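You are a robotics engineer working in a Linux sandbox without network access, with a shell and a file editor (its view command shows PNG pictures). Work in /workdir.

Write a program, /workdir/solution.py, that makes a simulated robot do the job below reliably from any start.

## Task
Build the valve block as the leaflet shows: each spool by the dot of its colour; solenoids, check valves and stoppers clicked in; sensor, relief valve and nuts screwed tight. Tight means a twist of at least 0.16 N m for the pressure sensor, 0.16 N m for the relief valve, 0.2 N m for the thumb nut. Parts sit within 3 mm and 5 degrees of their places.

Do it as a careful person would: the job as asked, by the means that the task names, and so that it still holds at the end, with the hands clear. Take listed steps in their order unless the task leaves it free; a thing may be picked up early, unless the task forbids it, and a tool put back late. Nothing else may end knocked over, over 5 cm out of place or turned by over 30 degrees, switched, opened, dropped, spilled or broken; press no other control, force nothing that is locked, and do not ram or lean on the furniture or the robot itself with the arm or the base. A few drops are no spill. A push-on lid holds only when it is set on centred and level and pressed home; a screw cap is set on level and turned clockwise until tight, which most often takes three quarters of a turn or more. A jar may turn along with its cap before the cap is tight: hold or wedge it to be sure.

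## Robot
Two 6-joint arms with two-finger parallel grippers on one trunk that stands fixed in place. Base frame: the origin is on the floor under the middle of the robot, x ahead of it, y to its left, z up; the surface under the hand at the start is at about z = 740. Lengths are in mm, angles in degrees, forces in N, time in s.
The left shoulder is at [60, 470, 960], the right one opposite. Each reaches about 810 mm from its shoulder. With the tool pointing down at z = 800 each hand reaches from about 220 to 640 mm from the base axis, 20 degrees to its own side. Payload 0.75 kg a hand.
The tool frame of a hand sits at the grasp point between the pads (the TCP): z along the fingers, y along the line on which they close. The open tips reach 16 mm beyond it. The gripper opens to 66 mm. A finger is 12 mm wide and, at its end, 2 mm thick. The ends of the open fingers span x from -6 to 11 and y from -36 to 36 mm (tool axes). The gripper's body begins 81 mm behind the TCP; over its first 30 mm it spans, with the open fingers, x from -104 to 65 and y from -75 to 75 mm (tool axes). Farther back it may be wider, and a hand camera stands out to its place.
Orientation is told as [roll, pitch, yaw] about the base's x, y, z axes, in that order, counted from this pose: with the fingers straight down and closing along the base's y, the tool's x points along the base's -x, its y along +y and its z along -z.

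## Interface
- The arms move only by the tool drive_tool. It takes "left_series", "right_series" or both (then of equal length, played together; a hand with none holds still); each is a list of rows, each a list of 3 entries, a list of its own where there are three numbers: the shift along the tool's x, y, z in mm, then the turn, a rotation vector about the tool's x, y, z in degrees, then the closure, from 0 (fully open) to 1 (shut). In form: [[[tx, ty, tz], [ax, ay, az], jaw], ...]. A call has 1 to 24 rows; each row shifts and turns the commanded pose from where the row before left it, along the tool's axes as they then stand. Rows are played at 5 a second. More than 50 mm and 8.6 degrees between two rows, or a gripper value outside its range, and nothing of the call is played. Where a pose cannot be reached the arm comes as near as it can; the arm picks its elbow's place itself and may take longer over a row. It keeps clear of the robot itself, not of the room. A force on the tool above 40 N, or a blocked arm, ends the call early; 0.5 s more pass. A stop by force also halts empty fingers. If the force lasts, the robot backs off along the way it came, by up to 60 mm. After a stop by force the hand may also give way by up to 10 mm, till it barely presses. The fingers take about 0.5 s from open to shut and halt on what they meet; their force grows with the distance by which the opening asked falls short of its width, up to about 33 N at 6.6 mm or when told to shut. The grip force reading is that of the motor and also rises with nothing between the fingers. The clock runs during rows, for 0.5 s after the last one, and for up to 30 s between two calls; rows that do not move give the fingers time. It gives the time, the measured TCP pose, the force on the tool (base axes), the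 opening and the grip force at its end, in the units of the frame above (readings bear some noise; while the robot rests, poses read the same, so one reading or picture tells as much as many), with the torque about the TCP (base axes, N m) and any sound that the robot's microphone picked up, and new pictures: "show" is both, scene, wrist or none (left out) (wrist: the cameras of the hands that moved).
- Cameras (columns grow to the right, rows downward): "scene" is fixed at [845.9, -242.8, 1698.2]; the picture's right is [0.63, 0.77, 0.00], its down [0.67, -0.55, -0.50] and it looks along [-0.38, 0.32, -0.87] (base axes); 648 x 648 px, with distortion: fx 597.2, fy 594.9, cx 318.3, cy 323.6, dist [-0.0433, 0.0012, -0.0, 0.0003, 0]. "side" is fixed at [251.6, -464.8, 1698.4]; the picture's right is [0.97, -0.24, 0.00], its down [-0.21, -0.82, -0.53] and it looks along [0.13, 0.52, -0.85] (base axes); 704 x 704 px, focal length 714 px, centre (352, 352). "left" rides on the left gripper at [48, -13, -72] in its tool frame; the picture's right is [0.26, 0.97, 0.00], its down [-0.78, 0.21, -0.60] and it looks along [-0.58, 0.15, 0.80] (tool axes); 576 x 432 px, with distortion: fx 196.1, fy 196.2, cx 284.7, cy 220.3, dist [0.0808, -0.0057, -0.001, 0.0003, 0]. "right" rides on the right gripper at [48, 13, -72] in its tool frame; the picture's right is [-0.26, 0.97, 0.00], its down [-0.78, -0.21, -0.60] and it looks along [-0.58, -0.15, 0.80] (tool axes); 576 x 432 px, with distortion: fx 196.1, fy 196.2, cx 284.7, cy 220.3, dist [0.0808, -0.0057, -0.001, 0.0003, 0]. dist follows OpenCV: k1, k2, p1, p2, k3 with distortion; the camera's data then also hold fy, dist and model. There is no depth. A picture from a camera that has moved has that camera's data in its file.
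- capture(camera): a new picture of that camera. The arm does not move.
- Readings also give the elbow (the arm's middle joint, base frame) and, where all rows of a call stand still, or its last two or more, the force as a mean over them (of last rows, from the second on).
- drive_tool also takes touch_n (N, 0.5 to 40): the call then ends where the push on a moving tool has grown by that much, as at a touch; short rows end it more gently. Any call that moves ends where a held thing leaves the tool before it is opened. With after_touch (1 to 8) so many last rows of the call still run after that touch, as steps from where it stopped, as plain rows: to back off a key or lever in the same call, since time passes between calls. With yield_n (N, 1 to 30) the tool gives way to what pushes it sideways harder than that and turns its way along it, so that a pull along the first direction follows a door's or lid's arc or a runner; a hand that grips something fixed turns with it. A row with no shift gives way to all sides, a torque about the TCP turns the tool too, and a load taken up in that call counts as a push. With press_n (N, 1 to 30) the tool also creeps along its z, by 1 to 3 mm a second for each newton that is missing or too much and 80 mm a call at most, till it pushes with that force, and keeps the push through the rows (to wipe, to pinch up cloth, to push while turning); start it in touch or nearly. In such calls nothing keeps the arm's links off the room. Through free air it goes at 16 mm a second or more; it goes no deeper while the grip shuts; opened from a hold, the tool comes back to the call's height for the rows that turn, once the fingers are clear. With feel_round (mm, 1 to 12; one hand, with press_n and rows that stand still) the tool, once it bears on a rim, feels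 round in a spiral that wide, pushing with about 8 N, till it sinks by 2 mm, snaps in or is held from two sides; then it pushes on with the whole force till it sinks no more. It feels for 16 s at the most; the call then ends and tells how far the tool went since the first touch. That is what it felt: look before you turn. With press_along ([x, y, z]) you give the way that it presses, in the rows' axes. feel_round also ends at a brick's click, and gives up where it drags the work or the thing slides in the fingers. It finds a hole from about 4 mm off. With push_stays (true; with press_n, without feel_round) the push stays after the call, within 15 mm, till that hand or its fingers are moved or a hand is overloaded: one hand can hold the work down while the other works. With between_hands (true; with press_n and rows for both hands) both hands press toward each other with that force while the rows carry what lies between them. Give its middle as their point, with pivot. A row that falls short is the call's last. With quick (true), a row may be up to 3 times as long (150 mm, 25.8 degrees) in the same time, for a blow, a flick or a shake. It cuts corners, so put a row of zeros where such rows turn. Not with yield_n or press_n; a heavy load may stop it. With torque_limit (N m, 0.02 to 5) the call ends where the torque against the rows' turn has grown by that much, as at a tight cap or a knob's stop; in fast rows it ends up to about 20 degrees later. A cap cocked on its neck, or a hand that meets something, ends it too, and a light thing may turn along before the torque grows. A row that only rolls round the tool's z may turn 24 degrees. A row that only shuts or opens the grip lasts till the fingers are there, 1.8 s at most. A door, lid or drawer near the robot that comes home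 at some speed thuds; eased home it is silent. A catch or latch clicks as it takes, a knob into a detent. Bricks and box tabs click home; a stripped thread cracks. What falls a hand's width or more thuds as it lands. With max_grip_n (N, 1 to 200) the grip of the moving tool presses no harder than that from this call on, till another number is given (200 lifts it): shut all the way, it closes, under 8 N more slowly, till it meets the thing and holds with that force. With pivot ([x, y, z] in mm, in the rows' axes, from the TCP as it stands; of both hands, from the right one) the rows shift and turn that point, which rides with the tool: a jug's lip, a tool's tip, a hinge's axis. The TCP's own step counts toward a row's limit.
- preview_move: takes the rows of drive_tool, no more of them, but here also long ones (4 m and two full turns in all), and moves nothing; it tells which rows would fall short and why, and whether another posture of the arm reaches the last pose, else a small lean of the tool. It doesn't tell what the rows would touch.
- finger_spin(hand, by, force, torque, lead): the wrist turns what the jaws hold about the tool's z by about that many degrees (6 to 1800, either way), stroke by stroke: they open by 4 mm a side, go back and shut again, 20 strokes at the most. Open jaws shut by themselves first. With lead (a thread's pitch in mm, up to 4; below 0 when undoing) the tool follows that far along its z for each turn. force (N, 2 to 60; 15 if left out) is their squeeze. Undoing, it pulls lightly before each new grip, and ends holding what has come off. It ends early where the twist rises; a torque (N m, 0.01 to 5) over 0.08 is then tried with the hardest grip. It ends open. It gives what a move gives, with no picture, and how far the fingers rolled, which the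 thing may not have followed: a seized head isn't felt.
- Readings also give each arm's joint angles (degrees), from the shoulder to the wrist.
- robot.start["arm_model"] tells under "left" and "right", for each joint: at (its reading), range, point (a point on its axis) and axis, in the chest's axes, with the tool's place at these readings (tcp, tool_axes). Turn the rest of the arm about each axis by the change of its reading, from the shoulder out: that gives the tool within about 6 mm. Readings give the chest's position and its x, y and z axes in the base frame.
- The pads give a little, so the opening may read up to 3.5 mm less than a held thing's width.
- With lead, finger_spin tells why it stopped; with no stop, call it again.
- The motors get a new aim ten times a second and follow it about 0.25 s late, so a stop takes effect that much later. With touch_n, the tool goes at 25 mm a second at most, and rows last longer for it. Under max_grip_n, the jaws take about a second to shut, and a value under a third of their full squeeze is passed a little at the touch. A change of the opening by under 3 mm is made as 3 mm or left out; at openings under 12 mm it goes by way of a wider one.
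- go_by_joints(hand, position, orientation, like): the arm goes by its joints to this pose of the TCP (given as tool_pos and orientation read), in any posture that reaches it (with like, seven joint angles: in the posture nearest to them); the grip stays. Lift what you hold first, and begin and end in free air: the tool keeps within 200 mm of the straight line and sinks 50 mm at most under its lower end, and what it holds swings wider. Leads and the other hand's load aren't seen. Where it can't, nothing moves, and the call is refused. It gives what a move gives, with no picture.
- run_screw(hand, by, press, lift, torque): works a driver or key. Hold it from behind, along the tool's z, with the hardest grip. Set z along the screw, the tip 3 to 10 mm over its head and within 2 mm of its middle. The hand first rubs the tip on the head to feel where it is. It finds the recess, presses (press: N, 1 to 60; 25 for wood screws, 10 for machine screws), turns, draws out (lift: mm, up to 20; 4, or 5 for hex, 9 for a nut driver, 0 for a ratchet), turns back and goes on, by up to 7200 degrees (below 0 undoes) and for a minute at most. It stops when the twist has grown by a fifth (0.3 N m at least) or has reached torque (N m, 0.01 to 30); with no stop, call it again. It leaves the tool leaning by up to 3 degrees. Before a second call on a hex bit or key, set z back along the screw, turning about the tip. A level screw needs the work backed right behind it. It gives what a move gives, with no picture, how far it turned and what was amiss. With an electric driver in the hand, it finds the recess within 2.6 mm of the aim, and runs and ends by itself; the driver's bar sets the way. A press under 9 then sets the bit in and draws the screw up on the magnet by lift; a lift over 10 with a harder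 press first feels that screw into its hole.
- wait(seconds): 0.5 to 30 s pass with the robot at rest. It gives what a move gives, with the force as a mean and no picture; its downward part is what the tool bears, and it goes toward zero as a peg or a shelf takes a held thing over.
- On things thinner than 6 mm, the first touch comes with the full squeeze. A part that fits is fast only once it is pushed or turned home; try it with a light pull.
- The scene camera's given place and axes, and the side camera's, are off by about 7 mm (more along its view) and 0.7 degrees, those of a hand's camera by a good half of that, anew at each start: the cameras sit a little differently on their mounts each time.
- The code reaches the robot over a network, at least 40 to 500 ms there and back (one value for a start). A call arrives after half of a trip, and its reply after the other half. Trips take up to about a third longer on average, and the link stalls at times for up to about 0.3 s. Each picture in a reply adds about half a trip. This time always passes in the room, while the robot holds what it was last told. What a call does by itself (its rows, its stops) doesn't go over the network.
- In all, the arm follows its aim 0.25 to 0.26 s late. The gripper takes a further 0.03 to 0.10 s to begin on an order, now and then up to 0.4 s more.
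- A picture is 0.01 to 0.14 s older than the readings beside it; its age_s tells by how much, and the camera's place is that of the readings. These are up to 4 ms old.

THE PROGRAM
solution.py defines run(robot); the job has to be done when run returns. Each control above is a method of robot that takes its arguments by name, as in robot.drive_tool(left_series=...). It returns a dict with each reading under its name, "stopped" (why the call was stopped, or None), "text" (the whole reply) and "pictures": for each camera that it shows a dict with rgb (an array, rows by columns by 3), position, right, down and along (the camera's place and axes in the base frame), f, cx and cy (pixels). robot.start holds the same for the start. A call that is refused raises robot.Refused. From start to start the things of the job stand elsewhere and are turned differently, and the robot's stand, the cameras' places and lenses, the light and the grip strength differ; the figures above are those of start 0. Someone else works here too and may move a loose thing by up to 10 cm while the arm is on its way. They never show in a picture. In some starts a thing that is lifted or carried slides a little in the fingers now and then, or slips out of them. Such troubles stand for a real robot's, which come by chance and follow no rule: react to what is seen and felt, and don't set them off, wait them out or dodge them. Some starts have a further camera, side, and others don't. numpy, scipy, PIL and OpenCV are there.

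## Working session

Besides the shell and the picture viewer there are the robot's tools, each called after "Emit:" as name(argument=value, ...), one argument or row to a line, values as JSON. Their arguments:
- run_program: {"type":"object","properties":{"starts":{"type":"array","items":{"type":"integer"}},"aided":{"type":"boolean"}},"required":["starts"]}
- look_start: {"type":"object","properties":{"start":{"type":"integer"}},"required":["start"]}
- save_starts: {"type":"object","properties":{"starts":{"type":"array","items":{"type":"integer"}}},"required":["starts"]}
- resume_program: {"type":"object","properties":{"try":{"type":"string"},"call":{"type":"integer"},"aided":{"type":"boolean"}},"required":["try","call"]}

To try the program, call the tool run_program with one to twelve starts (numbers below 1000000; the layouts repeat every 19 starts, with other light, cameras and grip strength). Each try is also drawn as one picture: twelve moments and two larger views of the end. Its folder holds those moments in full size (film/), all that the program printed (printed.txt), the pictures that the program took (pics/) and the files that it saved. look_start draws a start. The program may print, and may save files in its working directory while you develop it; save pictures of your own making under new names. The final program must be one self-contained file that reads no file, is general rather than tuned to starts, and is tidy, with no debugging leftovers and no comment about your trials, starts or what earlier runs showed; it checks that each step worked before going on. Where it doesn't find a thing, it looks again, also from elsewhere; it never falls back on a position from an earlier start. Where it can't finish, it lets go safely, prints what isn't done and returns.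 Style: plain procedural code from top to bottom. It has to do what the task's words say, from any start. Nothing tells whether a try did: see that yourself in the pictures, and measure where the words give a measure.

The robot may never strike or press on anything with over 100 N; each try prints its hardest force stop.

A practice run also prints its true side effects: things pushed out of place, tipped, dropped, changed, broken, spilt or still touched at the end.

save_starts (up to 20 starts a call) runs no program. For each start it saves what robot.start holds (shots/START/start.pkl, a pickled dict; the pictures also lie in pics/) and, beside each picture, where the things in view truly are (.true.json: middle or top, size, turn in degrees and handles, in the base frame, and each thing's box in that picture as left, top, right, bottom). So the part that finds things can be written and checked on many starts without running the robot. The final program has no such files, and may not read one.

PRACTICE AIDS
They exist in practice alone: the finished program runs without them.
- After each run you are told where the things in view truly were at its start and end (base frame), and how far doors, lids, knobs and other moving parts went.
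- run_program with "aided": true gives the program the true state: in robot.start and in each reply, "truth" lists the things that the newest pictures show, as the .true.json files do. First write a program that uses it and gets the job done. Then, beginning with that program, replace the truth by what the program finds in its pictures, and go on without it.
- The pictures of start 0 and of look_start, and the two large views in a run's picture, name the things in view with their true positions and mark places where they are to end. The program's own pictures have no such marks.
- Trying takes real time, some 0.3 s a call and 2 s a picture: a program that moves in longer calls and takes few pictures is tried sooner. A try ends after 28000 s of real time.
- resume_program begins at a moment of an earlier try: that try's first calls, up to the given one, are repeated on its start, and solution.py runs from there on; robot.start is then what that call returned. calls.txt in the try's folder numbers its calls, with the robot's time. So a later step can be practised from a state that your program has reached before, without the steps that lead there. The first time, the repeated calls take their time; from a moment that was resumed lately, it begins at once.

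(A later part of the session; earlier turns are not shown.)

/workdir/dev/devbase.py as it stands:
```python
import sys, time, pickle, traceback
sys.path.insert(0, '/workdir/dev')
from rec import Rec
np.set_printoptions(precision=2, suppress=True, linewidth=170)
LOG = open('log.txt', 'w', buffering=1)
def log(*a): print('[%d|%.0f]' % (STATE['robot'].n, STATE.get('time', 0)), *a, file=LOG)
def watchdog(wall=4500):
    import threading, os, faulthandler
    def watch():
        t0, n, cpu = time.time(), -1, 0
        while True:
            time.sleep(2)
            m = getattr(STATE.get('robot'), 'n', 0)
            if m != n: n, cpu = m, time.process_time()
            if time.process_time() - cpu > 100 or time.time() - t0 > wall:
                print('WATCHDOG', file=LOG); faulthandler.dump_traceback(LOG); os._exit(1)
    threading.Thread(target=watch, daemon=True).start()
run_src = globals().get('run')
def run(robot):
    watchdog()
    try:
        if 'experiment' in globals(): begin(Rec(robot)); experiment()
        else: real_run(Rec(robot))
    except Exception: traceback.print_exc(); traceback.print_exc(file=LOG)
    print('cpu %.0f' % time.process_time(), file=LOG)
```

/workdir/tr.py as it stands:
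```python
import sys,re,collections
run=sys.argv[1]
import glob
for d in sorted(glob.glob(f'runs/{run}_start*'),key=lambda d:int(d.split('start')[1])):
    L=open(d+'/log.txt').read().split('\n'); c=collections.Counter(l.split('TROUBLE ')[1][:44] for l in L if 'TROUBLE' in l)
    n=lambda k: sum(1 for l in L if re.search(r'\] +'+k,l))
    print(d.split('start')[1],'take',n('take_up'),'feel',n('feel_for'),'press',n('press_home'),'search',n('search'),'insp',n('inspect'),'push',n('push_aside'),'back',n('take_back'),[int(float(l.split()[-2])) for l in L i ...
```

```bash
cd /workdir && cat mk.py; cat build.py; ls dev; tail -30 solution.py
```

```text
import sys,subprocess
open('/workdir/dev/_tmp.py','w').write(''.join(open('/workdir/dev/'+f).read()+'\n' for f in ['devbase.py','trace.py',sys.argv[1]]))
subprocess.run(['python3','build.py','dev/_tmp.py'])
import glob,sys,re
body='\n\n\n'.join(open(f).read().strip('\n') for f in sorted(glob.glob('/workdir/src/*.py')))+'\n'
body=re.sub(r'\n{4,}','\n\n\n',body)
open('/workdir/dev/sol.py','w').write(body)
if len(sys.argv)>1:
    extra='' if sys.argv[1]=='final' else '\n\n'+open(sys.argv[1]).read()
    open('/workdir/solution.py','w').write(body+extra)
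__pycache__
_tmp.py
cam.py
devbase.py
e0.py
e1.py
e2.py
e3.py
e30.py
e31.py
e4.py
e5.py
e6.py
e7.py
e8.py
e9.py
kin.py
off.py
rec.py
sol.py
trace.py
x.py
    if hand:
        a = ARM[hand]; P, A = pose_now(hand); p, x = tool_pose(hand, a['aim']); B = STATE['fixture'].get('block', np.zeros(4)); h = a['held']
        log(' ' * DEPTH[0] + '.', hand[0], len(k.get(hand + '_series', [])), f1(P - B[:3]), 'm', f1(P - p), 'F', f0(a['force']), 'T%.2f' % a['torque'][2], 'w%.1f' % a['width'], str(r['stopped'])[:90] if r['stopped'] else '', 'SHORT' if 'short by' in r['text'] else '', r.get('heard') or '', 'PIC' if r.get('pictures') else '',
            vs_truth(h['kind'], P + A @ h['p']) if fresh and h else vs_truth(STATE['fitted'][-1]['kind'], STATE['fitted'][-1]['p']) if fresh and STATE['fitted'] and np.linalg.norm(STATE['fitted'][-1]['p'] - P) < 90 else '')
    return r
_rated = rated
def rated(part, views):
    r = _rated(part, views)
    if 'seat' in part: log(' ' * DEPTH[0] + 'SEATED', short(r))
    return r
_measure = measure
def measure(part, views, others):
    r = _measure(part, views, others)
    if 'dots' in STATE and STATE['robot'].n > STATE.setdefault('n survey', STATE['robot'].n): log(' ' * DEPTH[0] + 'measure', short(r), len(views), vs_truth(r['kind'], r['p']))
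    return r
for _n in [n for n in 'survey fetch_early take_back do_step best_move look_before take_up put_down put_in feel_for_hole find_hole held_by_hole lead_in set_aside screw_tight turning_grasp search inspect review make_room push_aside check_hold press_home final_check'.split() if n in globals()]: traced(_n)
_finish = finish
def finish(*a):
    _finish(*a); log('END rss', resource.getrusage(0).ru_maxrss // 1024, {k: round(v) for k, v in CPU.items()})
real_run = run_src
import builtins
def print(*a, **k):
    if 'file' in k or not str(a[0]).startswith('Trying'): builtins.print(*a, **k)
_screw = screw_tight
def screw_tight(part):
    try: _screw(part)
    finally: log('  TURNED', part['kind'], part['turned'], part['done'])
```

Emit:
run_program(
  starts=[203,204,205,226,199,222,224,200,206,195,197,194],
  aided=true,
)

```text
start 203: the program ran to its end; ended at 1439 s after 534 calls; force stops 0; side effects: none; picture: runs/034_start203/film.png
truly, at the start (base frame, mm): red spool middle [275.0, 31.0, 764.0], turned -162.0 degrees; blue spool middle [426.0, 191.0, 764.0], turned -174.0 degrees; red spool middle [271.0, -99.0, 764.0], turned -114.0 degrees; blue spool middle [274.0, 91.0, 764.0], turned -143.0 degrees; oil strainer middle [566.0, -171.0, 763.0], turned 45.0 degrees; retaining strap middle [320.0, -200.0, 758.0], turned -90.0 degrees; shift solenoid middle [373.0, 259.0, 754.0], turned -98.0 degrees; shift solenoid middle [638.0, 138.0, 754.0], turned 136.0 degrees; shift solenoid middle [280.0, -30.0, 754.0], turned 140.0 degrees; shift solenoid middle [337.0, 48.0, 754.0], turned -40.0 degrees; check valve middle [286.0, -348.0, 748.0], turned -92.0 degrees; port stopper middle [275.0, -443.0, 751.0], turned -170.0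 degrees; thumb nut middle [580.0, -388.0, 753.0], turned 4.0 degrees; check valve middle [268.0, -507.0, 748.0], turned -23.0 degrees; port stopper middle [354.0, -452.0, 751.0], turned 126.0 degrees; thumb nut middle [607.0, -321.0, 753.0], turned -130.0 degrees
truly, at the end (base frame, mm): red spool middle [467.0, -134.0, 784.0], turned -118.0 degrees; blue spool middle [467.0, -178.0, 784.0], turned -173.0 degrees; oil strainer middle [566.0, -171.0, 763.0], turned 45.0 degrees; retaining strap middle [467.0, -200.0, 840.0], turned -90.0 degrees; shift solenoid middle [467.0, -134.0, 820.0], turned 102.0 degrees; shift solenoid middle [467.0, -222.0, 820.0], turned 17.0 degrees; shift solenoid middle [467.0, -178.0, 820.0], turned 134.0 degrees; shift solenoid middle [467.0, -266.0, 820.0], turned -94.0 degrees; check valve middle [286.0, -348.0, 748.0], turned -92.0 degrees; port stopper middle [275.0, -443.0, 751.0], turned -170.0 degrees; thumb nut middle [467.0, -296.0, 857.0], turned -15.0 degrees; check valve middle [268.0, -507.0, 748.0], turned -23.0 degrees; port stopper middle [354.0, -452.0, 751.0], turned 126.0 degrees; thumb nut middle [467.0, -104.0, 865.0], turned -90.0 degrees; pressure sensor middle [572.0, -87.0, 753.0], turned 47.0 degrees; relief valve middle [457.0, -381.0, 773.0], turned 66.0 degrees
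The nut is tight after 2205 degrees.
Not done: nut, strainer, sensor, relief valve, check valve, check valve, stopper, stopper

start 204: the program ran to its end; ended at 1959 s after 850 calls; force stops 0; side effects: none; picture: runs/034_start204/film.png
truly, at the start (base frame, mm): red spool middle [460.0, 346.0, 768.0], turned -90.0 degrees; blue spool middle [471.0, 515.0, 764.0], turned -11.0 degrees; red spool middle [375.0, 292.0, 764.0], turned 34.0 degrees; blue spool middle [383.0, 365.0, 764.0], turned -171.0 degrees; oil strainer middle [578.0, -207.0, 763.0], turned 162.0 degrees; retaining strap middle [320.0, 100.0, 758.0], turned -90.0 degrees; shift solenoid middle [360.0, 441.0, 754.0], turned 126.0 degrees; shift solenoid middle [312.0, 356.0, 754.0], turned 33.0 degrees; shift solenoid middle [530.0, 174.0, 757.0], turned 23.0 degrees; shift solenoid middle [303.0, 271.0, 754.0], turned -32.0 degrees; check valve middle [416.0, -134.0, 748.0], turned -42.0 degrees; port stopper middle [360.0, -124.0, 751.0], turned -81.0 degrees; thumb nut middle [418.0, -303.0, 753.0], turned 3.0 degrees; check valve middle [458.0, -178.0, 759.0], turned -90.0 degrees; port stopper middle [520.0, -337.0, 751.0], turned -137.0 degrees; thumb nut middle [306.0, -172.0, 753.0], turned 174.0 degrees
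truly, at the end (base frame, mm): red spool middle [467.0, 166.0, 784.0], turned -127.0 degrees; blue spool middle [467.0, 122.0, 784.0], turned -54.0 degrees; red spool middle [467.0, 78.0, 784.0], turned 10.0 degrees; blue spool middle [467.0, 34.0, 784.0], turned 125.0 degrees; oil strainer middle [417.0, 190.0, 784.0], turned 130.0 degrees; retaining strap middle [467.0, 100.0, 840.0], turned -90.0 degrees; shift solenoid middle [467.0, 166.0, 820.0], turned 78.0 degrees; shift solenoid middle [467.0, 78.0, 820.0], turned 60.0 degrees; shift solenoid middle [467.0, 34.0, 820.0], turned 101.0 degrees; shift solenoid middle [467.0, 122.0, 820.0], turned 168.0 degrees; check valve middle [417.0, 46.0, 793.0], turned 147.0 degrees; port stopper middle [879.0, -105.0, 751.0], turned -76.0 degrees; thumb nut middle [467.0, 196.0, 857.0], turned 62.0 degrees; check valve middle [417.0, 154.0, 793.0], turned -174.0 degrees; port stopper middle [417.0, 82.0, 798.0], turned -130.0 degrees; thumb nut middle [467.0, 4.0, 857.0], turned 113.0 degrees
The nut is tight after 2250 degrees.
The nut is tight after 2190 degrees.
The sensor is tight after 1102 degrees.
The relief valve is tight after 1095 degrees.
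Not done: stopper

start 205: the program ran to its end; ended at 1638 s after 679 calls; force stops 0; side effects: none; picture: runs/034_start205/film.png
truly, at the start (base frame, mm): red spool middle [273.0, 271.0, 764.0], turned -98.0 degrees; blue spool middle [388.0, 370.0, 764.0], turned -138.0 degrees; red spool middle [366.0, 119.0, 764.0], turned 28.0 degrees; blue spool middle [423.0, 292.0, 764.0], turned 131.0 degrees; oil strainer middle [366.0, -181.0, 763.0], turned -94.0 degrees; retaining strap middle [320.0, 0.0, 758.0], turned -90.0 degrees; shift solenoid middle [635.0, 182.0, 754.0], turned 26.0 degrees; shift solenoid middle [537.0, 423.0, 754.0], turned 53.0 degrees; shift solenoid middle [290.0, 162.0, 754.0], turned -136.0 degrees; shift solenoid middle [621.0, 371.0, 754.0], turned -37.0 degrees; check valve middle [608.0, -36.0, 748.0], turned -128.0 degrees; port stopper middle [260.0, -235.0, 751.0], turned 145.0 degrees; thumb nut middle [603.0, -97.0, 753.0], turned 95.0 degrees; check valve middle [458.0, -278.0, 759.0], turned -90.0 degrees; port stopper middle [455.0, -149.0, 752.0], turned 147.0 degrees; thumb nut middle [331.0, -223.0, 753.0], turned -27.0 degrees
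truly, at the end (base frame, mm): blue spool middle [467.0, -66.0, 784.0], turned -10.0 degrees; red spool middle [467.0, -22.0, 784.0], turned 1.0 degrees; blue spool middle [467.0, 22.0, 784.0], turned 105.0 degrees; oil strainer middle [417.0, 90.0, 784.0], turned 65.0 degrees; retaining strap middle [467.0, 0.0, 840.0], turned -90.0 degrees; shift solenoid middle [467.0, -22.0, 820.0], turned 105.0 degrees; shift solenoid middle [467.0, 66.0, 820.0], turned 80.0 degrees; shift solenoid middle [467.0, 22.0, 820.0], turned -172.0 degrees; shift solenoid middle [467.0, -66.0, 820.0], turned 124.0 degrees; check valve middle [417.0, -54.0, 793.0], turned 115.0 degrees; port stopper middle [417.0, -18.0, 798.0], turned -102.0 degrees; thumb nut middle [467.0, 96.0, 857.0], turned 64.0 degrees; check valve middle [417.0, 54.0, 793.0], turned -26.0 degrees; port stopper middle [417.0, 18.0, 798.0], turned 95.0 degrees; thumb nut middle [467.0, -96.0, 857.0], turned -48.0 degrees; pressure sensor middle [417.0, 90.0, 815.0], turned -104.0 degrees
The nut is tight after 2205 degrees.
The nut is tight after 2212 degrees.
The sensor is tight after 1080 degrees.
The relief valve is tight after 1095 degrees.
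The valve block is built.

start 226: the program ran to its end; ended at 1713 s after 708 calls; force stops 0; side effects: none; picture: runs/034_start226/film.png
truly, at the start (base frame, mm): red spool middle [351.0, 111.0, 764.0], turned -116.0 degrees; blue spool middle [554.0, 317.0, 764.0], turned 138.0 degrees; red spool middle [392.0, 97.0, 764.0], turned 19.0 degrees; blue spool middle [269.0, 163.0, 764.0], turned 166.0 degrees; oil strainer middle [348.0, -399.0, 763.0], turned 4.0 degrees; retaining strap middle [320.0, -100.0, 758.0], turned -90.0 degrees; shift solenoid middle [273.0, 68.0, 754.0], turned -86.0 degrees; shift solenoid middle [668.0, 111.0, 754.0], turned -4.0 degrees; shift solenoid middle [300.0, 328.0, 754.0], turned 7.0 degrees; shift solenoid middle [624.0, 195.0, 754.0], turned -32.0 degrees; check valve middle [455.0, -250.0, 748.0], turned -131.0 degrees; port stopper middle [614.0, -352.0, 751.0], turned 102.0 degrees; thumb nut middle [503.0, -346.0, 769.0], turned 64.0 degrees; check valve middle [567.0, -371.0, 748.0], turned 41.0 degrees; port stopper middle [303.0, -277.0, 751.0], turned 69.0 degrees; thumb nut middle [508.0, -535.0, 753.0], turned 82.0 degrees
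truly, at the end (base frame, mm): red spool middle [467.0, -122.0, 784.0], turned -136.0 degrees; blue spool middle [467.0, -166.0, 784.0], turned 15.0 degrees; red spool middle [467.0, -34.0, 784.0], turned 6.0 degrees; blue spool middle [467.0, -78.0, 784.0], turned 138.0 degrees; oil strainer middle [417.0, -10.0, 784.0], turned 20.0 degrees; retaining strap middle [467.0, -100.0, 840.0], turned -90.0 degrees; shift solenoid middle [467.0, -166.0, 820.0], turned -83.0 degrees; shift solenoid middle [467.0, -122.0, 820.0], turned -102.0 degrees; shift solenoid middle [467.0, -78.0, 820.0], turned 140.0 degrees; shift solenoid middle [467.0, -34.0, 820.0], turned 102.0 degrees; check valve middle [417.0, -46.0, 793.0], turned -170.0 degrees; port stopper middle [417.0, -82.0, 798.0], turned 107.0 degrees; thumb nut middle [467.0, -196.0, 857.0], turned 64.0 degrees; check valve middle [417.0, -154.0, 794.0], turned 124.0 degrees; port stopper middle [417.0, -118.0, 798.0], turned 33.0 degrees; thumb nut middle [467.0, -4.0, 857.0], turned 136.0 degrees
The nut is tight after 2205 degrees.
The nut is tight after 2272 degrees.
The sensor is tight after 1095 degrees.
The relief valve is tight after 1095 degrees.
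The valve block is built.

start 199: the program ran to its end; ended at 1619 s after 702 calls; force stops 0; side effects: none; picture: runs/034_start199/film.png
truly, at the start (base frame, mm): red spool middle [381.0, 208.0, 764.0], turned 73.0 degrees; blue spool middle [392.0, 436.0, 764.0], turned -103.0 degrees; red spool middle [510.0, 238.0, 768.0], turned -90.0 degrees; blue spool middle [453.0, 342.0, 764.0], turned 123.0 degrees; oil strainer middle [324.0, -359.0, 763.0], turned 111.0 degrees; retaining strap middle [370.0, 50.0, 758.0], turned -90.0 degrees; shift solenoid middle [328.0, 440.0, 754.0], turned -133.0 degrees; shift solenoid middle [615.0, 256.0, 754.0], turned -2.0 degrees; shift solenoid middle [450.0, 210.0, 757.0], turned -165.0 degrees; shift solenoid middle [741.0, 422.0, 754.0], turned 35.0 degrees; check valve middle [467.0, -194.0, 748.0], turned -122.0 degrees; port stopper middle [422.0, -202.0, 751.0], turned 151.0 degrees; thumb nut middle [533.0, -183.0, 769.0], turned -46.0 degrees; check valve middle [508.0, -228.0, 759.0], turned -90.0 degrees; port stopper middle [368.0, -92.0, 751.0], turned 162.0 degrees; thumb nut middle [372.0, -180.0, 753.0], turned 172.0 degrees
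truly, at the end (base frame, mm): red spool middle [517.0, 116.0, 784.0], turned 18.0 degrees; blue spool middle [517.0, -16.0, 784.0], turned 16.0 degrees; blue spool middle [517.0, 72.0, 784.0], turned 102.0 degrees; oil strainer middle [467.0, 140.0, 784.0], turned -39.0 degrees; retaining strap middle [517.0, 50.0, 840.0], turned -90.0 degrees; shift solenoid middle [517.0, 72.0, 820.0], turned -165.0 degrees; shift solenoid middle [517.0, 28.0, 820.0], turned 112.0 degrees; shift solenoid middle [517.0, 116.0, 820.0], turned -173.0 degrees; shift solenoid middle [517.0, -16.0, 820.0], turned 124.0 degrees; check valve middle [467.0, -4.0, 793.0], turned 167.0 degrees; port stopper middle [467.0, 32.0, 798.0], turned 21.0 degrees; thumb nut middle [517.0, -46.0, 857.0], turned -66.0 degrees; check valve middle [467.0, 104.0, 793.0], turned -161.0 degrees; port stopper middle [467.0, 68.0, 798.0], turned 176.0 degrees; thumb nut middle [517.0, 146.0, 857.0], turned -86.0 degrees; pressure sensor middle [467.0, 140.0, 815.0], turned -149.0 degrees
The nut is tight after 2212 degrees.
The nut is tight after 2190 degrees.
The sensor is tight after 1102 degrees.
The relief valve is tight after 1095 degrees.
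The valve block is built.

start 222: the program ran to its end; ended at 1510 s after 574 calls; force stops 0; side effects: none; picture: runs/034_start222/film.png
truly, at the start (base frame, mm): red spool middle [275.0, 31.0, 764.0], turned -162.0 degrees; blue spool middle [426.0, 191.0, 764.0], turned -174.0 degrees; red spool middle [271.0, -99.0, 764.0], turned -114.0 degrees; blue spool middle [274.0, 91.0, 764.0], turned -143.0 degrees; oil strainer middle [566.0, -171.0, 763.0], turned 45.0 degrees; retaining strap middle [320.0, -200.0, 758.0], turned -90.0 degrees; shift solenoid middle [373.0, 259.0, 754.0], turned -98.0 degrees; shift solenoid middle [638.0, 138.0, 754.0], turned 136.0 degrees; shift solenoid middle [280.0, -30.0, 754.0], turned 140.0 degrees; shift solenoid middle [337.0, 48.0, 754.0], turned -40.0 degrees; check valve middle [286.0, -348.0, 748.0], turned -92.0 degrees; port stopper middle [275.0, -443.0, 751.0], turned -170.0 degrees; thumb nut middle [580.0, -388.0, 753.0], turned 4.0 degrees; check valve middle [268.0, -507.0, 748.0], turned -23.0 degrees; port stopper middle [354.0, -452.0, 751.0], turned 126.0 degrees; thumb nut middle [607.0, -321.0, 753.0], turned -130.0 degrees
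truly, at the end (base frame, mm): red spool middle [467.0, -134.0, 784.0], turned -149.0 degrees; blue spool middle [467.0, -266.0, 784.0], turned 44.0 degrees; red spool middle [467.0, -222.0, 784.0], turned -140.0 degrees; blue spool middle [467.0, -178.0, 784.0], turned -176.0 degrees; oil strainer middle [417.0, -110.0, 784.0], turned 45.0 degrees; retaining strap middle [467.0, -200.0, 840.0], turned -90.0 degrees; shift solenoid middle [467.0, -134.0, 820.0], turned 109.0 degrees; shift solenoid middle [467.0, -178.0, 820.0], turned 16.0 degrees; shift solenoid middle [467.0, -222.0, 820.0], turned 122.0 degrees; shift solenoid middle [467.0, -266.0, 820.0], turned 94.0 degrees; check valve middle [286.0, -348.0, 748.0], turned -92.0 degrees; port stopper middle [275.0, -443.0, 751.0], turned -170.0 degrees; thumb nut middle [467.0, -296.0, 857.0], turned -17.0 degrees; check valve middle [268.0, -507.0, 748.0], turned -23.0 degrees; port stopper middle [354.0, -452.0, 751.0], turned 126.0 degrees; thumb nut middle [467.0, -104.0, 857.0], turned -118.0 degrees
The nut is tight after 2190 degrees.
The nut is tight after 2190 degrees.
Not done: sensor, relief valve, check valve, check valve, stopper, stopper

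start 224: the program ran to its end; ended at 2219 s after 828 calls; force stops 0; side effects: none; picture: runs/034_start224/film.png
truly, at the start (base frame, mm): red spool middle [273.0, 271.0, 764.0], turned -98.0 degrees; blue spool middle [389.0, 370.0, 764.0], turned -138.0 degrees; red spool middle [366.0, 119.0, 764.0], turned 28.0 degrees; blue spool middle [423.0, 292.0, 764.0], turned 131.0 degrees; oil strainer middle [366.0, -181.0, 763.0], turned -94.0 degrees; retaining strap middle [320.0, 0.0, 758.0], turned -90.0 degrees; shift solenoid middle [635.0, 182.0, 754.0], turned 26.0 degrees; shift solenoid middle [537.0, 423.0, 754.0], turned 53.0 degrees; shift solenoid middle [290.0, 161.0, 754.0], turned -136.0 degrees; shift solenoid middle [621.0, 371.0, 754.0], turned -37.0 degrees; check valve middle [608.0, -36.0, 748.0], turned -128.0 degrees; port stopper middle [260.0, -235.0, 751.0], turned 145.0 degrees; thumb nut middle [603.0, -97.0, 753.0], turned 94.0 degrees; check valve middle [458.0, -278.0, 759.0], turned -90.0 degrees; port stopper middle [455.0, -150.0, 752.0], turned 147.0 degrees; thumb nut middle [331.0, -223.0, 753.0], turned -27.0 degrees
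truly, at the end (base frame, mm): red spool middle [467.0, 66.0, 784.0], turned -143.0 degrees; blue spool middle [467.0, -66.0, 784.0], turned -9.0 degrees; red spool middle [467.0, -22.0, 784.0], turned 0.0 degrees; blue spool middle [467.0, 22.0, 784.0], turned 106.0 degrees; oil strainer middle [417.0, 90.0, 784.0], turned 64.0 degrees; retaining strap middle [467.0, 0.0, 840.0], turned -90.0 degrees; shift solenoid middle [467.0, -22.0, 820.0], turned 101.0 degrees; shift solenoid middle [467.0, 66.0, 820.0], turned 81.0 degrees; shift solenoid middle [467.0, 22.0, 820.0], turned -176.0 degrees; shift solenoid middle [467.0, -66.0, 820.0], turned 95.0 degrees; check valve middle [417.0, 54.0, 793.0], turned 140.0 degrees; port stopper middle [417.0, -18.0, 798.0], turned -103.0 degrees; thumb nut middle [467.0, 96.0, 857.0], turned 53.0 degrees; check valve middle [417.0, -54.0, 794.0], turned 15.0 degrees; port stopper middle [456.0, -150.0, 753.0], turned 143.0 degrees; thumb nut middle [467.0, -96.0, 857.0], turned -64.0 degrees
The nut is tight after 2220 degrees.
The nut is tight after 2235 degrees.
The sensor is tight after 1102 degrees.
The relief valve is tight after 1080 degrees.
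Not done: stopper

start 200: the program ran to its end; ended at 1595 s after 646 calls; force stops 1, the hardest at 40 N; side effects: none; picture: runs/034_start200/film.png
truly, at the start (base frame, mm): red spool middle [341.0, 62.0, 764.0], turned -148.0 degrees; blue spool middle [373.0, 256.0, 764.0], turned -48.0 degrees; red spool middle [267.0, -10.0, 764.0], turned -67.0 degrees; blue spool middle [521.0, 231.0, 764.0], turned 88.0 degrees; oil strainer middle [348.0, -210.0, 759.0], turned 89.0 degrees; retaining strap middle [320.0, -200.0, 758.0], turned -90.0 degrees; shift solenoid middle [708.0, 148.0, 754.0], turned -29.0 degrees; shift solenoid middle [598.0, -131.0, 754.0], turned 100.0 degrees; shift solenoid middle [559.0, -239.0, 754.0], turned 18.0 degrees; shift solenoid middle [611.0, 136.0, 754.0], turned 161.0 degrees; check valve middle [402.0, -356.0, 748.0], turned -40.0 degrees; port stopper middle [382.0, -532.0, 751.0], turned -44.0 degrees; thumb nut middle [574.0, -322.0, 753.0], turned 31.0 degrees; check valve middle [458.0, -478.0, 759.0], turned -90.0 degrees; port stopper middle [343.0, -408.0, 751.0], turned 29.0 degrees; thumb nut middle [313.0, -358.0, 753.0], turned 30.0 degrees
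truly, at the end (base frame, mm): red spool middle [467.0, -134.0, 784.0], turned -151.0 degrees; blue spool middle [467.0, -266.0, 784.0], turned -48.0 degrees; red spool middle [467.0, -222.0, 784.0], turned -105.0 degrees; blue spool middle [467.0, -178.0, 784.0], turned 36.0 degrees; oil strainer middle [417.0, -110.0, 784.0], turned -156.0 degrees; retaining strap middle [467.0, -200.0, 840.0], turned -90.0 degrees; shift solenoid middle [467.0, -222.0, 820.0], turned -102.0 degrees; shift solenoid middle [467.0, -178.0, 820.0], turned -25.0 degrees; shift solenoid middle [467.0, -266.0, 820.0], turned 94.0 degrees; shift solenoid middle [467.0, -134.0, 820.0], turned 98.0 degrees; check valve middle [417.0, -146.0, 794.0], turned -102.0 degrees; port stopper middle [417.0, -182.0, 798.0], turned -7.0 degrees; thumb nut middle [467.0, -104.0, 857.0], turned 24.0 degrees; check valve middle [417.0, -254.0, 793.0], turned 38.0 degrees; port stopper middle [417.0, -218.0, 798.0], turned 156.0 degrees; thumb nut middle [467.0, -296.0, 857.0], turned 14.0 degrees
The nut is tight after 2212 degrees.
The nut is tight after 2228 degrees.
The sensor is tight after 1110 degrees.
The relief valve is tight after 1088 degrees.
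The valve block is built.

start 206: the program ran to its end; ended at 1706 s after 694 calls; force stops 0; side effects: none; picture: runs/034_start206/film.png
truly, at the start (base frame, mm): red spool middle [460.0, 146.0, 768.0], turned -90.0 degrees; blue spool middle [580.0, 283.0, 764.0], turned -119.0 degrees; red spool middle [456.0, 53.0, 764.0], turned -7.0 degrees; blue spool middle [367.0, 205.0, 764.0], turned 15.0 degrees; oil strainer middle [551.0, -167.0, 763.0], turned 162.0 degrees; retaining strap middle [320.0, -100.0, 758.0], turned -90.0 degrees; shift solenoid middle [612.0, 149.0, 754.0], turned -107.0 degrees; shift solenoid middle [348.0, 145.0, 754.0], turned 97.0 degrees; shift solenoid middle [588.0, 43.0, 754.0], turned -62.0 degrees; shift solenoid middle [572.0, -47.0, 754.0], turned 49.0 degrees; check valve middle [293.0, -253.0, 748.0], turned 121.0 degrees; port stopper middle [326.0, -393.0, 751.0], turned 109.0 degrees; thumb nut middle [487.0, -225.0, 765.0], turned 72.0 degrees; check valve middle [380.0, -294.0, 748.0], turned 71.0 degrees; port stopper middle [425.0, -548.0, 751.0], turned 178.0 degrees; thumb nut middle [568.0, -255.0, 753.0], turned 170.0 degrees
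truly, at the end (base frame, mm): red spool middle [467.0, -122.0, 784.0], turned 167.0 degrees; blue spool middle [467.0, -78.0, 784.0], turned -174.0 degrees; red spool middle [467.0, -34.0, 784.0], turned 1.0 degrees; blue spool middle [467.0, -166.0, 784.0], turned -135.0 degrees; oil strainer middle [417.0, -10.0, 784.0], turned 133.0 degrees; retaining strap middle [468.0, -100.0, 840.0], turned -90.0 degrees; shift solenoid middle [467.0, -34.0, 820.0], turned 158.0 degrees; shift solenoid middle [467.0, -78.0, 820.0], turned 142.0 degrees; shift solenoid middle [467.0, -166.0, 820.0], turned -94.0 degrees; shift solenoid middle [467.0, -122.0, 820.0], turned -123.0 degrees; check valve middle [417.0, -154.0, 793.0], turned 108.0 degrees; port stopper middle [417.0, -118.0, 798.0], turned 112.0 degrees; thumb nut middle [467.0, -4.0, 857.0], turned -9.0 degrees; check valve middle [417.0, -46.0, 793.0], turned -102.0 degrees; port stopper middle [417.0, -82.0, 798.0], turned -122.0 degrees; thumb nut middle [467.0, -196.0, 857.0], turned 152.0 degrees
The nut is tight after 2220 degrees.
The nut is tight after 2535 degrees.
The sensor is tight after 1102 degrees.
The relief valve is tight after 1148 degrees.
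The valve block is built.

start 195: the program ran to its end; ended at 1629 s after 700 calls; force stops 0; side effects: none; picture: runs/034_start195/film.png
truly, at the start (base frame, mm): red spool middle [270.0, 344.0, 764.0], turned -62.0 degrees; blue spool middle [340.0, 469.0, 764.0], turned -165.0 degrees; red spool middle [365.0, 359.0, 764.0], turned -120.0 degrees; blue spool middle [382.0, 409.0, 764.0], turned 107.0 degrees; oil strainer middle [624.0, 175.0, 763.0], turned 9.0 degrees; retaining strap middle [320.0, 200.0, 758.0], turned -90.0 degrees; shift solenoid middle [622.0, 457.0, 754.0], turned -51.0 degrees; shift solenoid middle [566.0, 178.0, 754.0], turned -59.0 degrees; shift solenoid middle [565.0, 286.0, 754.0], turned -17.0 degrees; shift solenoid middle [276.0, 443.0, 754.0], turned 121.0 degrees; check valve middle [421.0, 32.0, 748.0], turned -112.0 degrees; port stopper middle [617.0, -66.0, 751.0], turned 166.0 degrees; thumb nut middle [469.0, -192.0, 769.0], turned -158.0 degrees; check valve middle [519.0, -50.0, 759.0], turned 80.0 degrees; port stopper middle [261.0, 132.0, 751.0], turned -178.0 degrees; thumb nut middle [478.0, -248.0, 753.0], turned 114.0 degrees
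truly, at the end (base frame, mm): red spool middle [467.0, 178.0, 784.0], turned -71.0 degrees; blue spool middle [467.0, 222.0, 784.0], turned 164.0 degrees; red spool middle [467.0, 266.0, 784.0], turned 173.0 degrees; blue spool middle [467.0, 134.0, 784.0], turned 31.0 degrees; oil strainer middle [417.0, 290.0, 784.0], turned 40.0 degrees; retaining strap middle [467.0, 200.0, 840.0], turned -90.0 degrees; shift solenoid middle [467.0, 134.0, 820.0], turned 94.0 degrees; shift solenoid middle [467.0, 178.0, 820.0], turned -102.0 degrees; shift solenoid middle [467.0, 222.0, 820.0], turned -108.0 degrees; shift solenoid middle [467.0, 266.0, 820.0], turned -127.0 degrees; check valve middle [417.0, 146.0, 794.0], turned 122.0 degrees; port stopper middle [417.0, 218.0, 798.0], turned -120.0 degrees; thumb nut middle [467.0, 296.0, 857.0], turned -117.0 degrees; check valve middle [417.0, 254.0, 793.0], turned -176.0 degrees; port stopper middle [417.0, 182.0, 798.0], turned -32.0 degrees; thumb nut middle [467.0, 104.0, 857.0], turned -14.0 degrees
The nut is tight after 2235 degrees.
The nut is tight after 2205 degrees.
The sensor is tight after 1088 degrees.
The relief valve is tight after 1095 degrees.
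The valve block is built.

start 197: the program ran to its end; ended at 1799 s after 759 calls; force stops 1, the hardest at 42 N; side effects: none; picture: runs/034_start197/film.png
truly, at the start (base frame, mm): red spool middle [394.0, 100.0, 764.0], turned -50.0 degrees; blue spool middle [368.0, 393.0, 764.0], turned 112.0 degrees; red spool middle [336.0, 183.0, 764.0], turned 121.0 degrees; blue spool middle [437.0, 148.0, 764.0], turned -3.0 degrees; oil strainer middle [398.0, -191.0, 763.0], turned 37.0 degrees; retaining strap middle [370.0, -50.0, 758.0], turned -90.0 degrees; shift solenoid middle [334.0, 103.0, 754.0], turned 151.0 degrees; shift solenoid middle [611.0, -12.0, 754.0], turned -48.0 degrees; shift solenoid middle [619.0, -160.0, 754.0], turned -137.0 degrees; shift solenoid middle [625.0, 370.0, 754.0], turned 86.0 degrees; check valve middle [306.0, -176.0, 748.0], turned 150.0 degrees; port stopper middle [671.0, -258.0, 751.0], turned -118.0 degrees; thumb nut middle [467.0, -337.0, 753.0], turned -24.0 degrees; check valve middle [378.0, -304.0, 748.0], turned -79.0 degrees; port stopper middle [546.0, -200.0, 755.0], turned 142.0 degrees; thumb nut middle [592.0, -438.0, 769.0], turned 104.0 degrees
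truly, at the end (base frame, mm): red spool middle [517.0, -72.0, 784.0], turned -69.0 degrees; blue spool middle [517.0, -28.0, 784.0], turned -86.0 degrees; red spool middle [517.0, 16.0, 784.0], turned -30.0 degrees; blue spool middle [517.0, -116.0, 784.0], turned -92.0 degrees; oil strainer middle [467.0, 40.0, 784.0], turned 74.0 degrees; retaining strap middle [517.0, -50.0, 840.0], turned -90.0 degrees; shift solenoid middle [517.0, 16.0, 820.0], turned 102.0 degrees; shift solenoid middle [517.0, -28.0, 820.0], turned 116.0 degrees; shift solenoid middle [517.0, -116.0, 820.0], turned -81.0 degrees; shift solenoid middle [517.0, -72.0, 820.0], turned 109.0 degrees; check valve middle [467.0, -104.0, 793.0], turned 146.0 degrees; port stopper middle [467.0, -32.0, 798.0], turned -99.0 degrees; thumb nut middle [517.0, 46.0, 857.0], turned 148.0 degrees; check valve middle [467.0, 4.0, 793.0], turned -114.0 degrees; port stopper middle [467.0, -68.0, 798.0], turned 65.0 degrees; thumb nut middle [517.0, -146.0, 857.0], turned 107.0 degrees
The nut is tight after 2205 degrees.
The nut is tight after 2265 degrees.
The sensor is tight after 1088 degrees.
The relief valve is tight after 1095 degrees.
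The valve block is built.

start 194: the program ran to its end; ended at 1505 s after 636 calls; force stops 0; side effects: none; picture: runs/034_start194/film.png
truly, at the start (base frame, mm): red spool middle [272.0, 103.0, 764.0], turned -126.0 degrees; blue spool middle [424.0, 271.0, 764.0], turned 86.0 degrees; red spool middle [346.0, 5.0, 764.0], turned -130.0 degrees; blue spool middle [203.0, 75.0, 764.0], turned -33.0 degrees; oil strainer middle [559.0, -85.0, 763.0], turned -75.0 degrees; retaining strap middle [270.0, -150.0, 758.0], turned -90.0 degrees; shift solenoid middle [293.0, 239.0, 754.0], turned -166.0 degrees; shift solenoid middle [523.0, 78.0, 754.0], turned -124.0 degrees; shift solenoid middle [533.0, 165.0, 754.0], turned 161.0 degrees; shift solenoid middle [519.0, -33.0, 754.0], turned -70.0 degrees; check valve middle [369.0, -412.0, 748.0], turned 75.0 degrees; port stopper middle [641.0, -456.0, 751.0], turned -108.0 degrees; thumb nut middle [504.0, -291.0, 753.0], turned -134.0 degrees; check valve middle [374.0, -476.0, 748.0], turned 86.0 degrees; port stopper middle [292.0, -391.0, 751.0], turned -116.0 degrees; thumb nut middle [428.0, -491.0, 769.0], turned -41.0 degrees
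truly, at the end (base frame, mm): red spool middle [417.0, -84.0, 784.0], turned 168.0 degrees; blue spool middle [417.0, -216.0, 784.0], turned 81.0 degrees; red spool middle [417.0, -172.0, 784.0], turned -154.0 degrees; blue spool middle [417.0, -128.0, 784.0], turned 27.0 degrees; oil strainer middle [367.0, -60.0, 784.0], turned -58.0 degrees; retaining strap middle [417.0, -151.0, 840.0], turned -90.0 degrees; shift solenoid middle [417.0, -172.0, 820.0], turned 83.0 degrees; shift solenoid middle [417.0, -216.0, 820.0], turned -71.0 degrees; shift solenoid middle [417.0, -84.0, 820.0], turned 91.0 degrees; shift solenoid middle [417.0, -128.0, 820.0], turned 60.0 degrees; check valve middle [367.0, -96.0, 794.0], turned -117.0 degrees; port stopper middle [367.0, -132.0, 798.0], turned -99.0 degrees; thumb nut middle [417.0, -54.0, 857.0], turned -131.0 degrees; check valve middle [367.0, -204.0, 793.0], turned 101.0 degrees; port stopper middle [367.0, -168.0, 798.0], turned -122.0 degrees; thumb nut middle [417.0, -246.0, 857.0], turned -47.0 degrees
The nut is tight after 2205 degrees.
The nut is tight after 2182 degrees.
The sensor is tight after 1088 degrees.
The relief valve is tight after 1095 degrees.
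The valve block is built.
```

```bash
cd /workdir && python3 tr.py 034 | cut -c1-400; for s in 203 222; do echo == $s; grep -n TROUBLE runs/034_start$s/log.txt | cut -c1-200 | head -12; done
```

```text
194 take 26 feel 0 press 0 search 3 insp 0 push 0 back 0 [2205, 2182, 1087, 1095] {'the red spool slipped in the fingers': 2, 'the arm was stopped on its way: stopped in r': 1}
195 take 26 feel 0 press 2 search 3 insp 0 push 0 back 0 [2235, 2205, 1087, 1095] {'the fingers did not get down beside the chec': 1}
197 take 27 feel 1 press 2 search 1 insp 4 push 2 back 0 [2205, 2265, 1087, 1095] {"the solenoid can't be got at": 1, 'the fingers did not get down beside the sole': 5, 'the red spool slipped in the fingers': 1}
199 take 24 feel 0 press 2 search 2 insp 0 push 0 back 0 [2212, 2190, 1102, 1095] {'the relief valve slipped in the fingers': 2}
200 take 26 feel 0 press 2 search 0 insp 0 push 0 back 0 [2212, 2227, 1110, 1087] {}
203 take 14 feel 0 press 0 search 30 insp 0 push 0 back 0 [2205] {'the red spool did not go in': 1, 'the nut did not go in': 1}
204 take 25 feel 0 press 2 search 35 insp 0 push 0 back 0 [2250, 2190, 1102, 1095] {'the red spool slipped in the fingers': 1, 'the strap slipped in the fingers': 1, 'the arm was stopped on its way: stopped in r': 3}
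205 take 23 feel 0 press 2 search 1 insp 1 push 0 back 0 [2205, 2212, 1080, 1095] {'the relief valve did not go in': 1}
206 take 23 feel 0 press 2 search 0 insp 0 push 0 back 0 [2220, 2535, 1102, 1147] {'the fingers missed the solenoid': 1, 'the stopper did not go in': 1}
222 take 15 feel 1 press 0 search 21 insp 1 push 0 back 0 [2190, 2190] {'the arm was stopped on its way: stopped in r': 1}
224 take 35 feel 1 press 1 search 13 insp 0 push 0 back 0 [2220, 2235, 1102, 1080] {'the check valve slipped in the fingers': 1, 'the stopper did not come up': 1, 'the arm was stopped on its way: stopped in r': 1, 'the stopper slipped in the fingers': 11}
226 take 26 feel 0 press 2 search 0 insp 0 push 0 back 0 [2205, 2272, 1095, 1095] {'the fingers missed the nut': 1, 'the fingers did not get down beside the chec': 1}
== 203
127:[73|283]   TROUBLE the red spool did not go in
617:[389|964]   TROUBLE the nut did not go in
== 222
626:[376|925]   TROUBLE the arm was stopped on its way: stopped in row 5 (right hand): the held thing left the tool; the commanded pose is now the measured one
```

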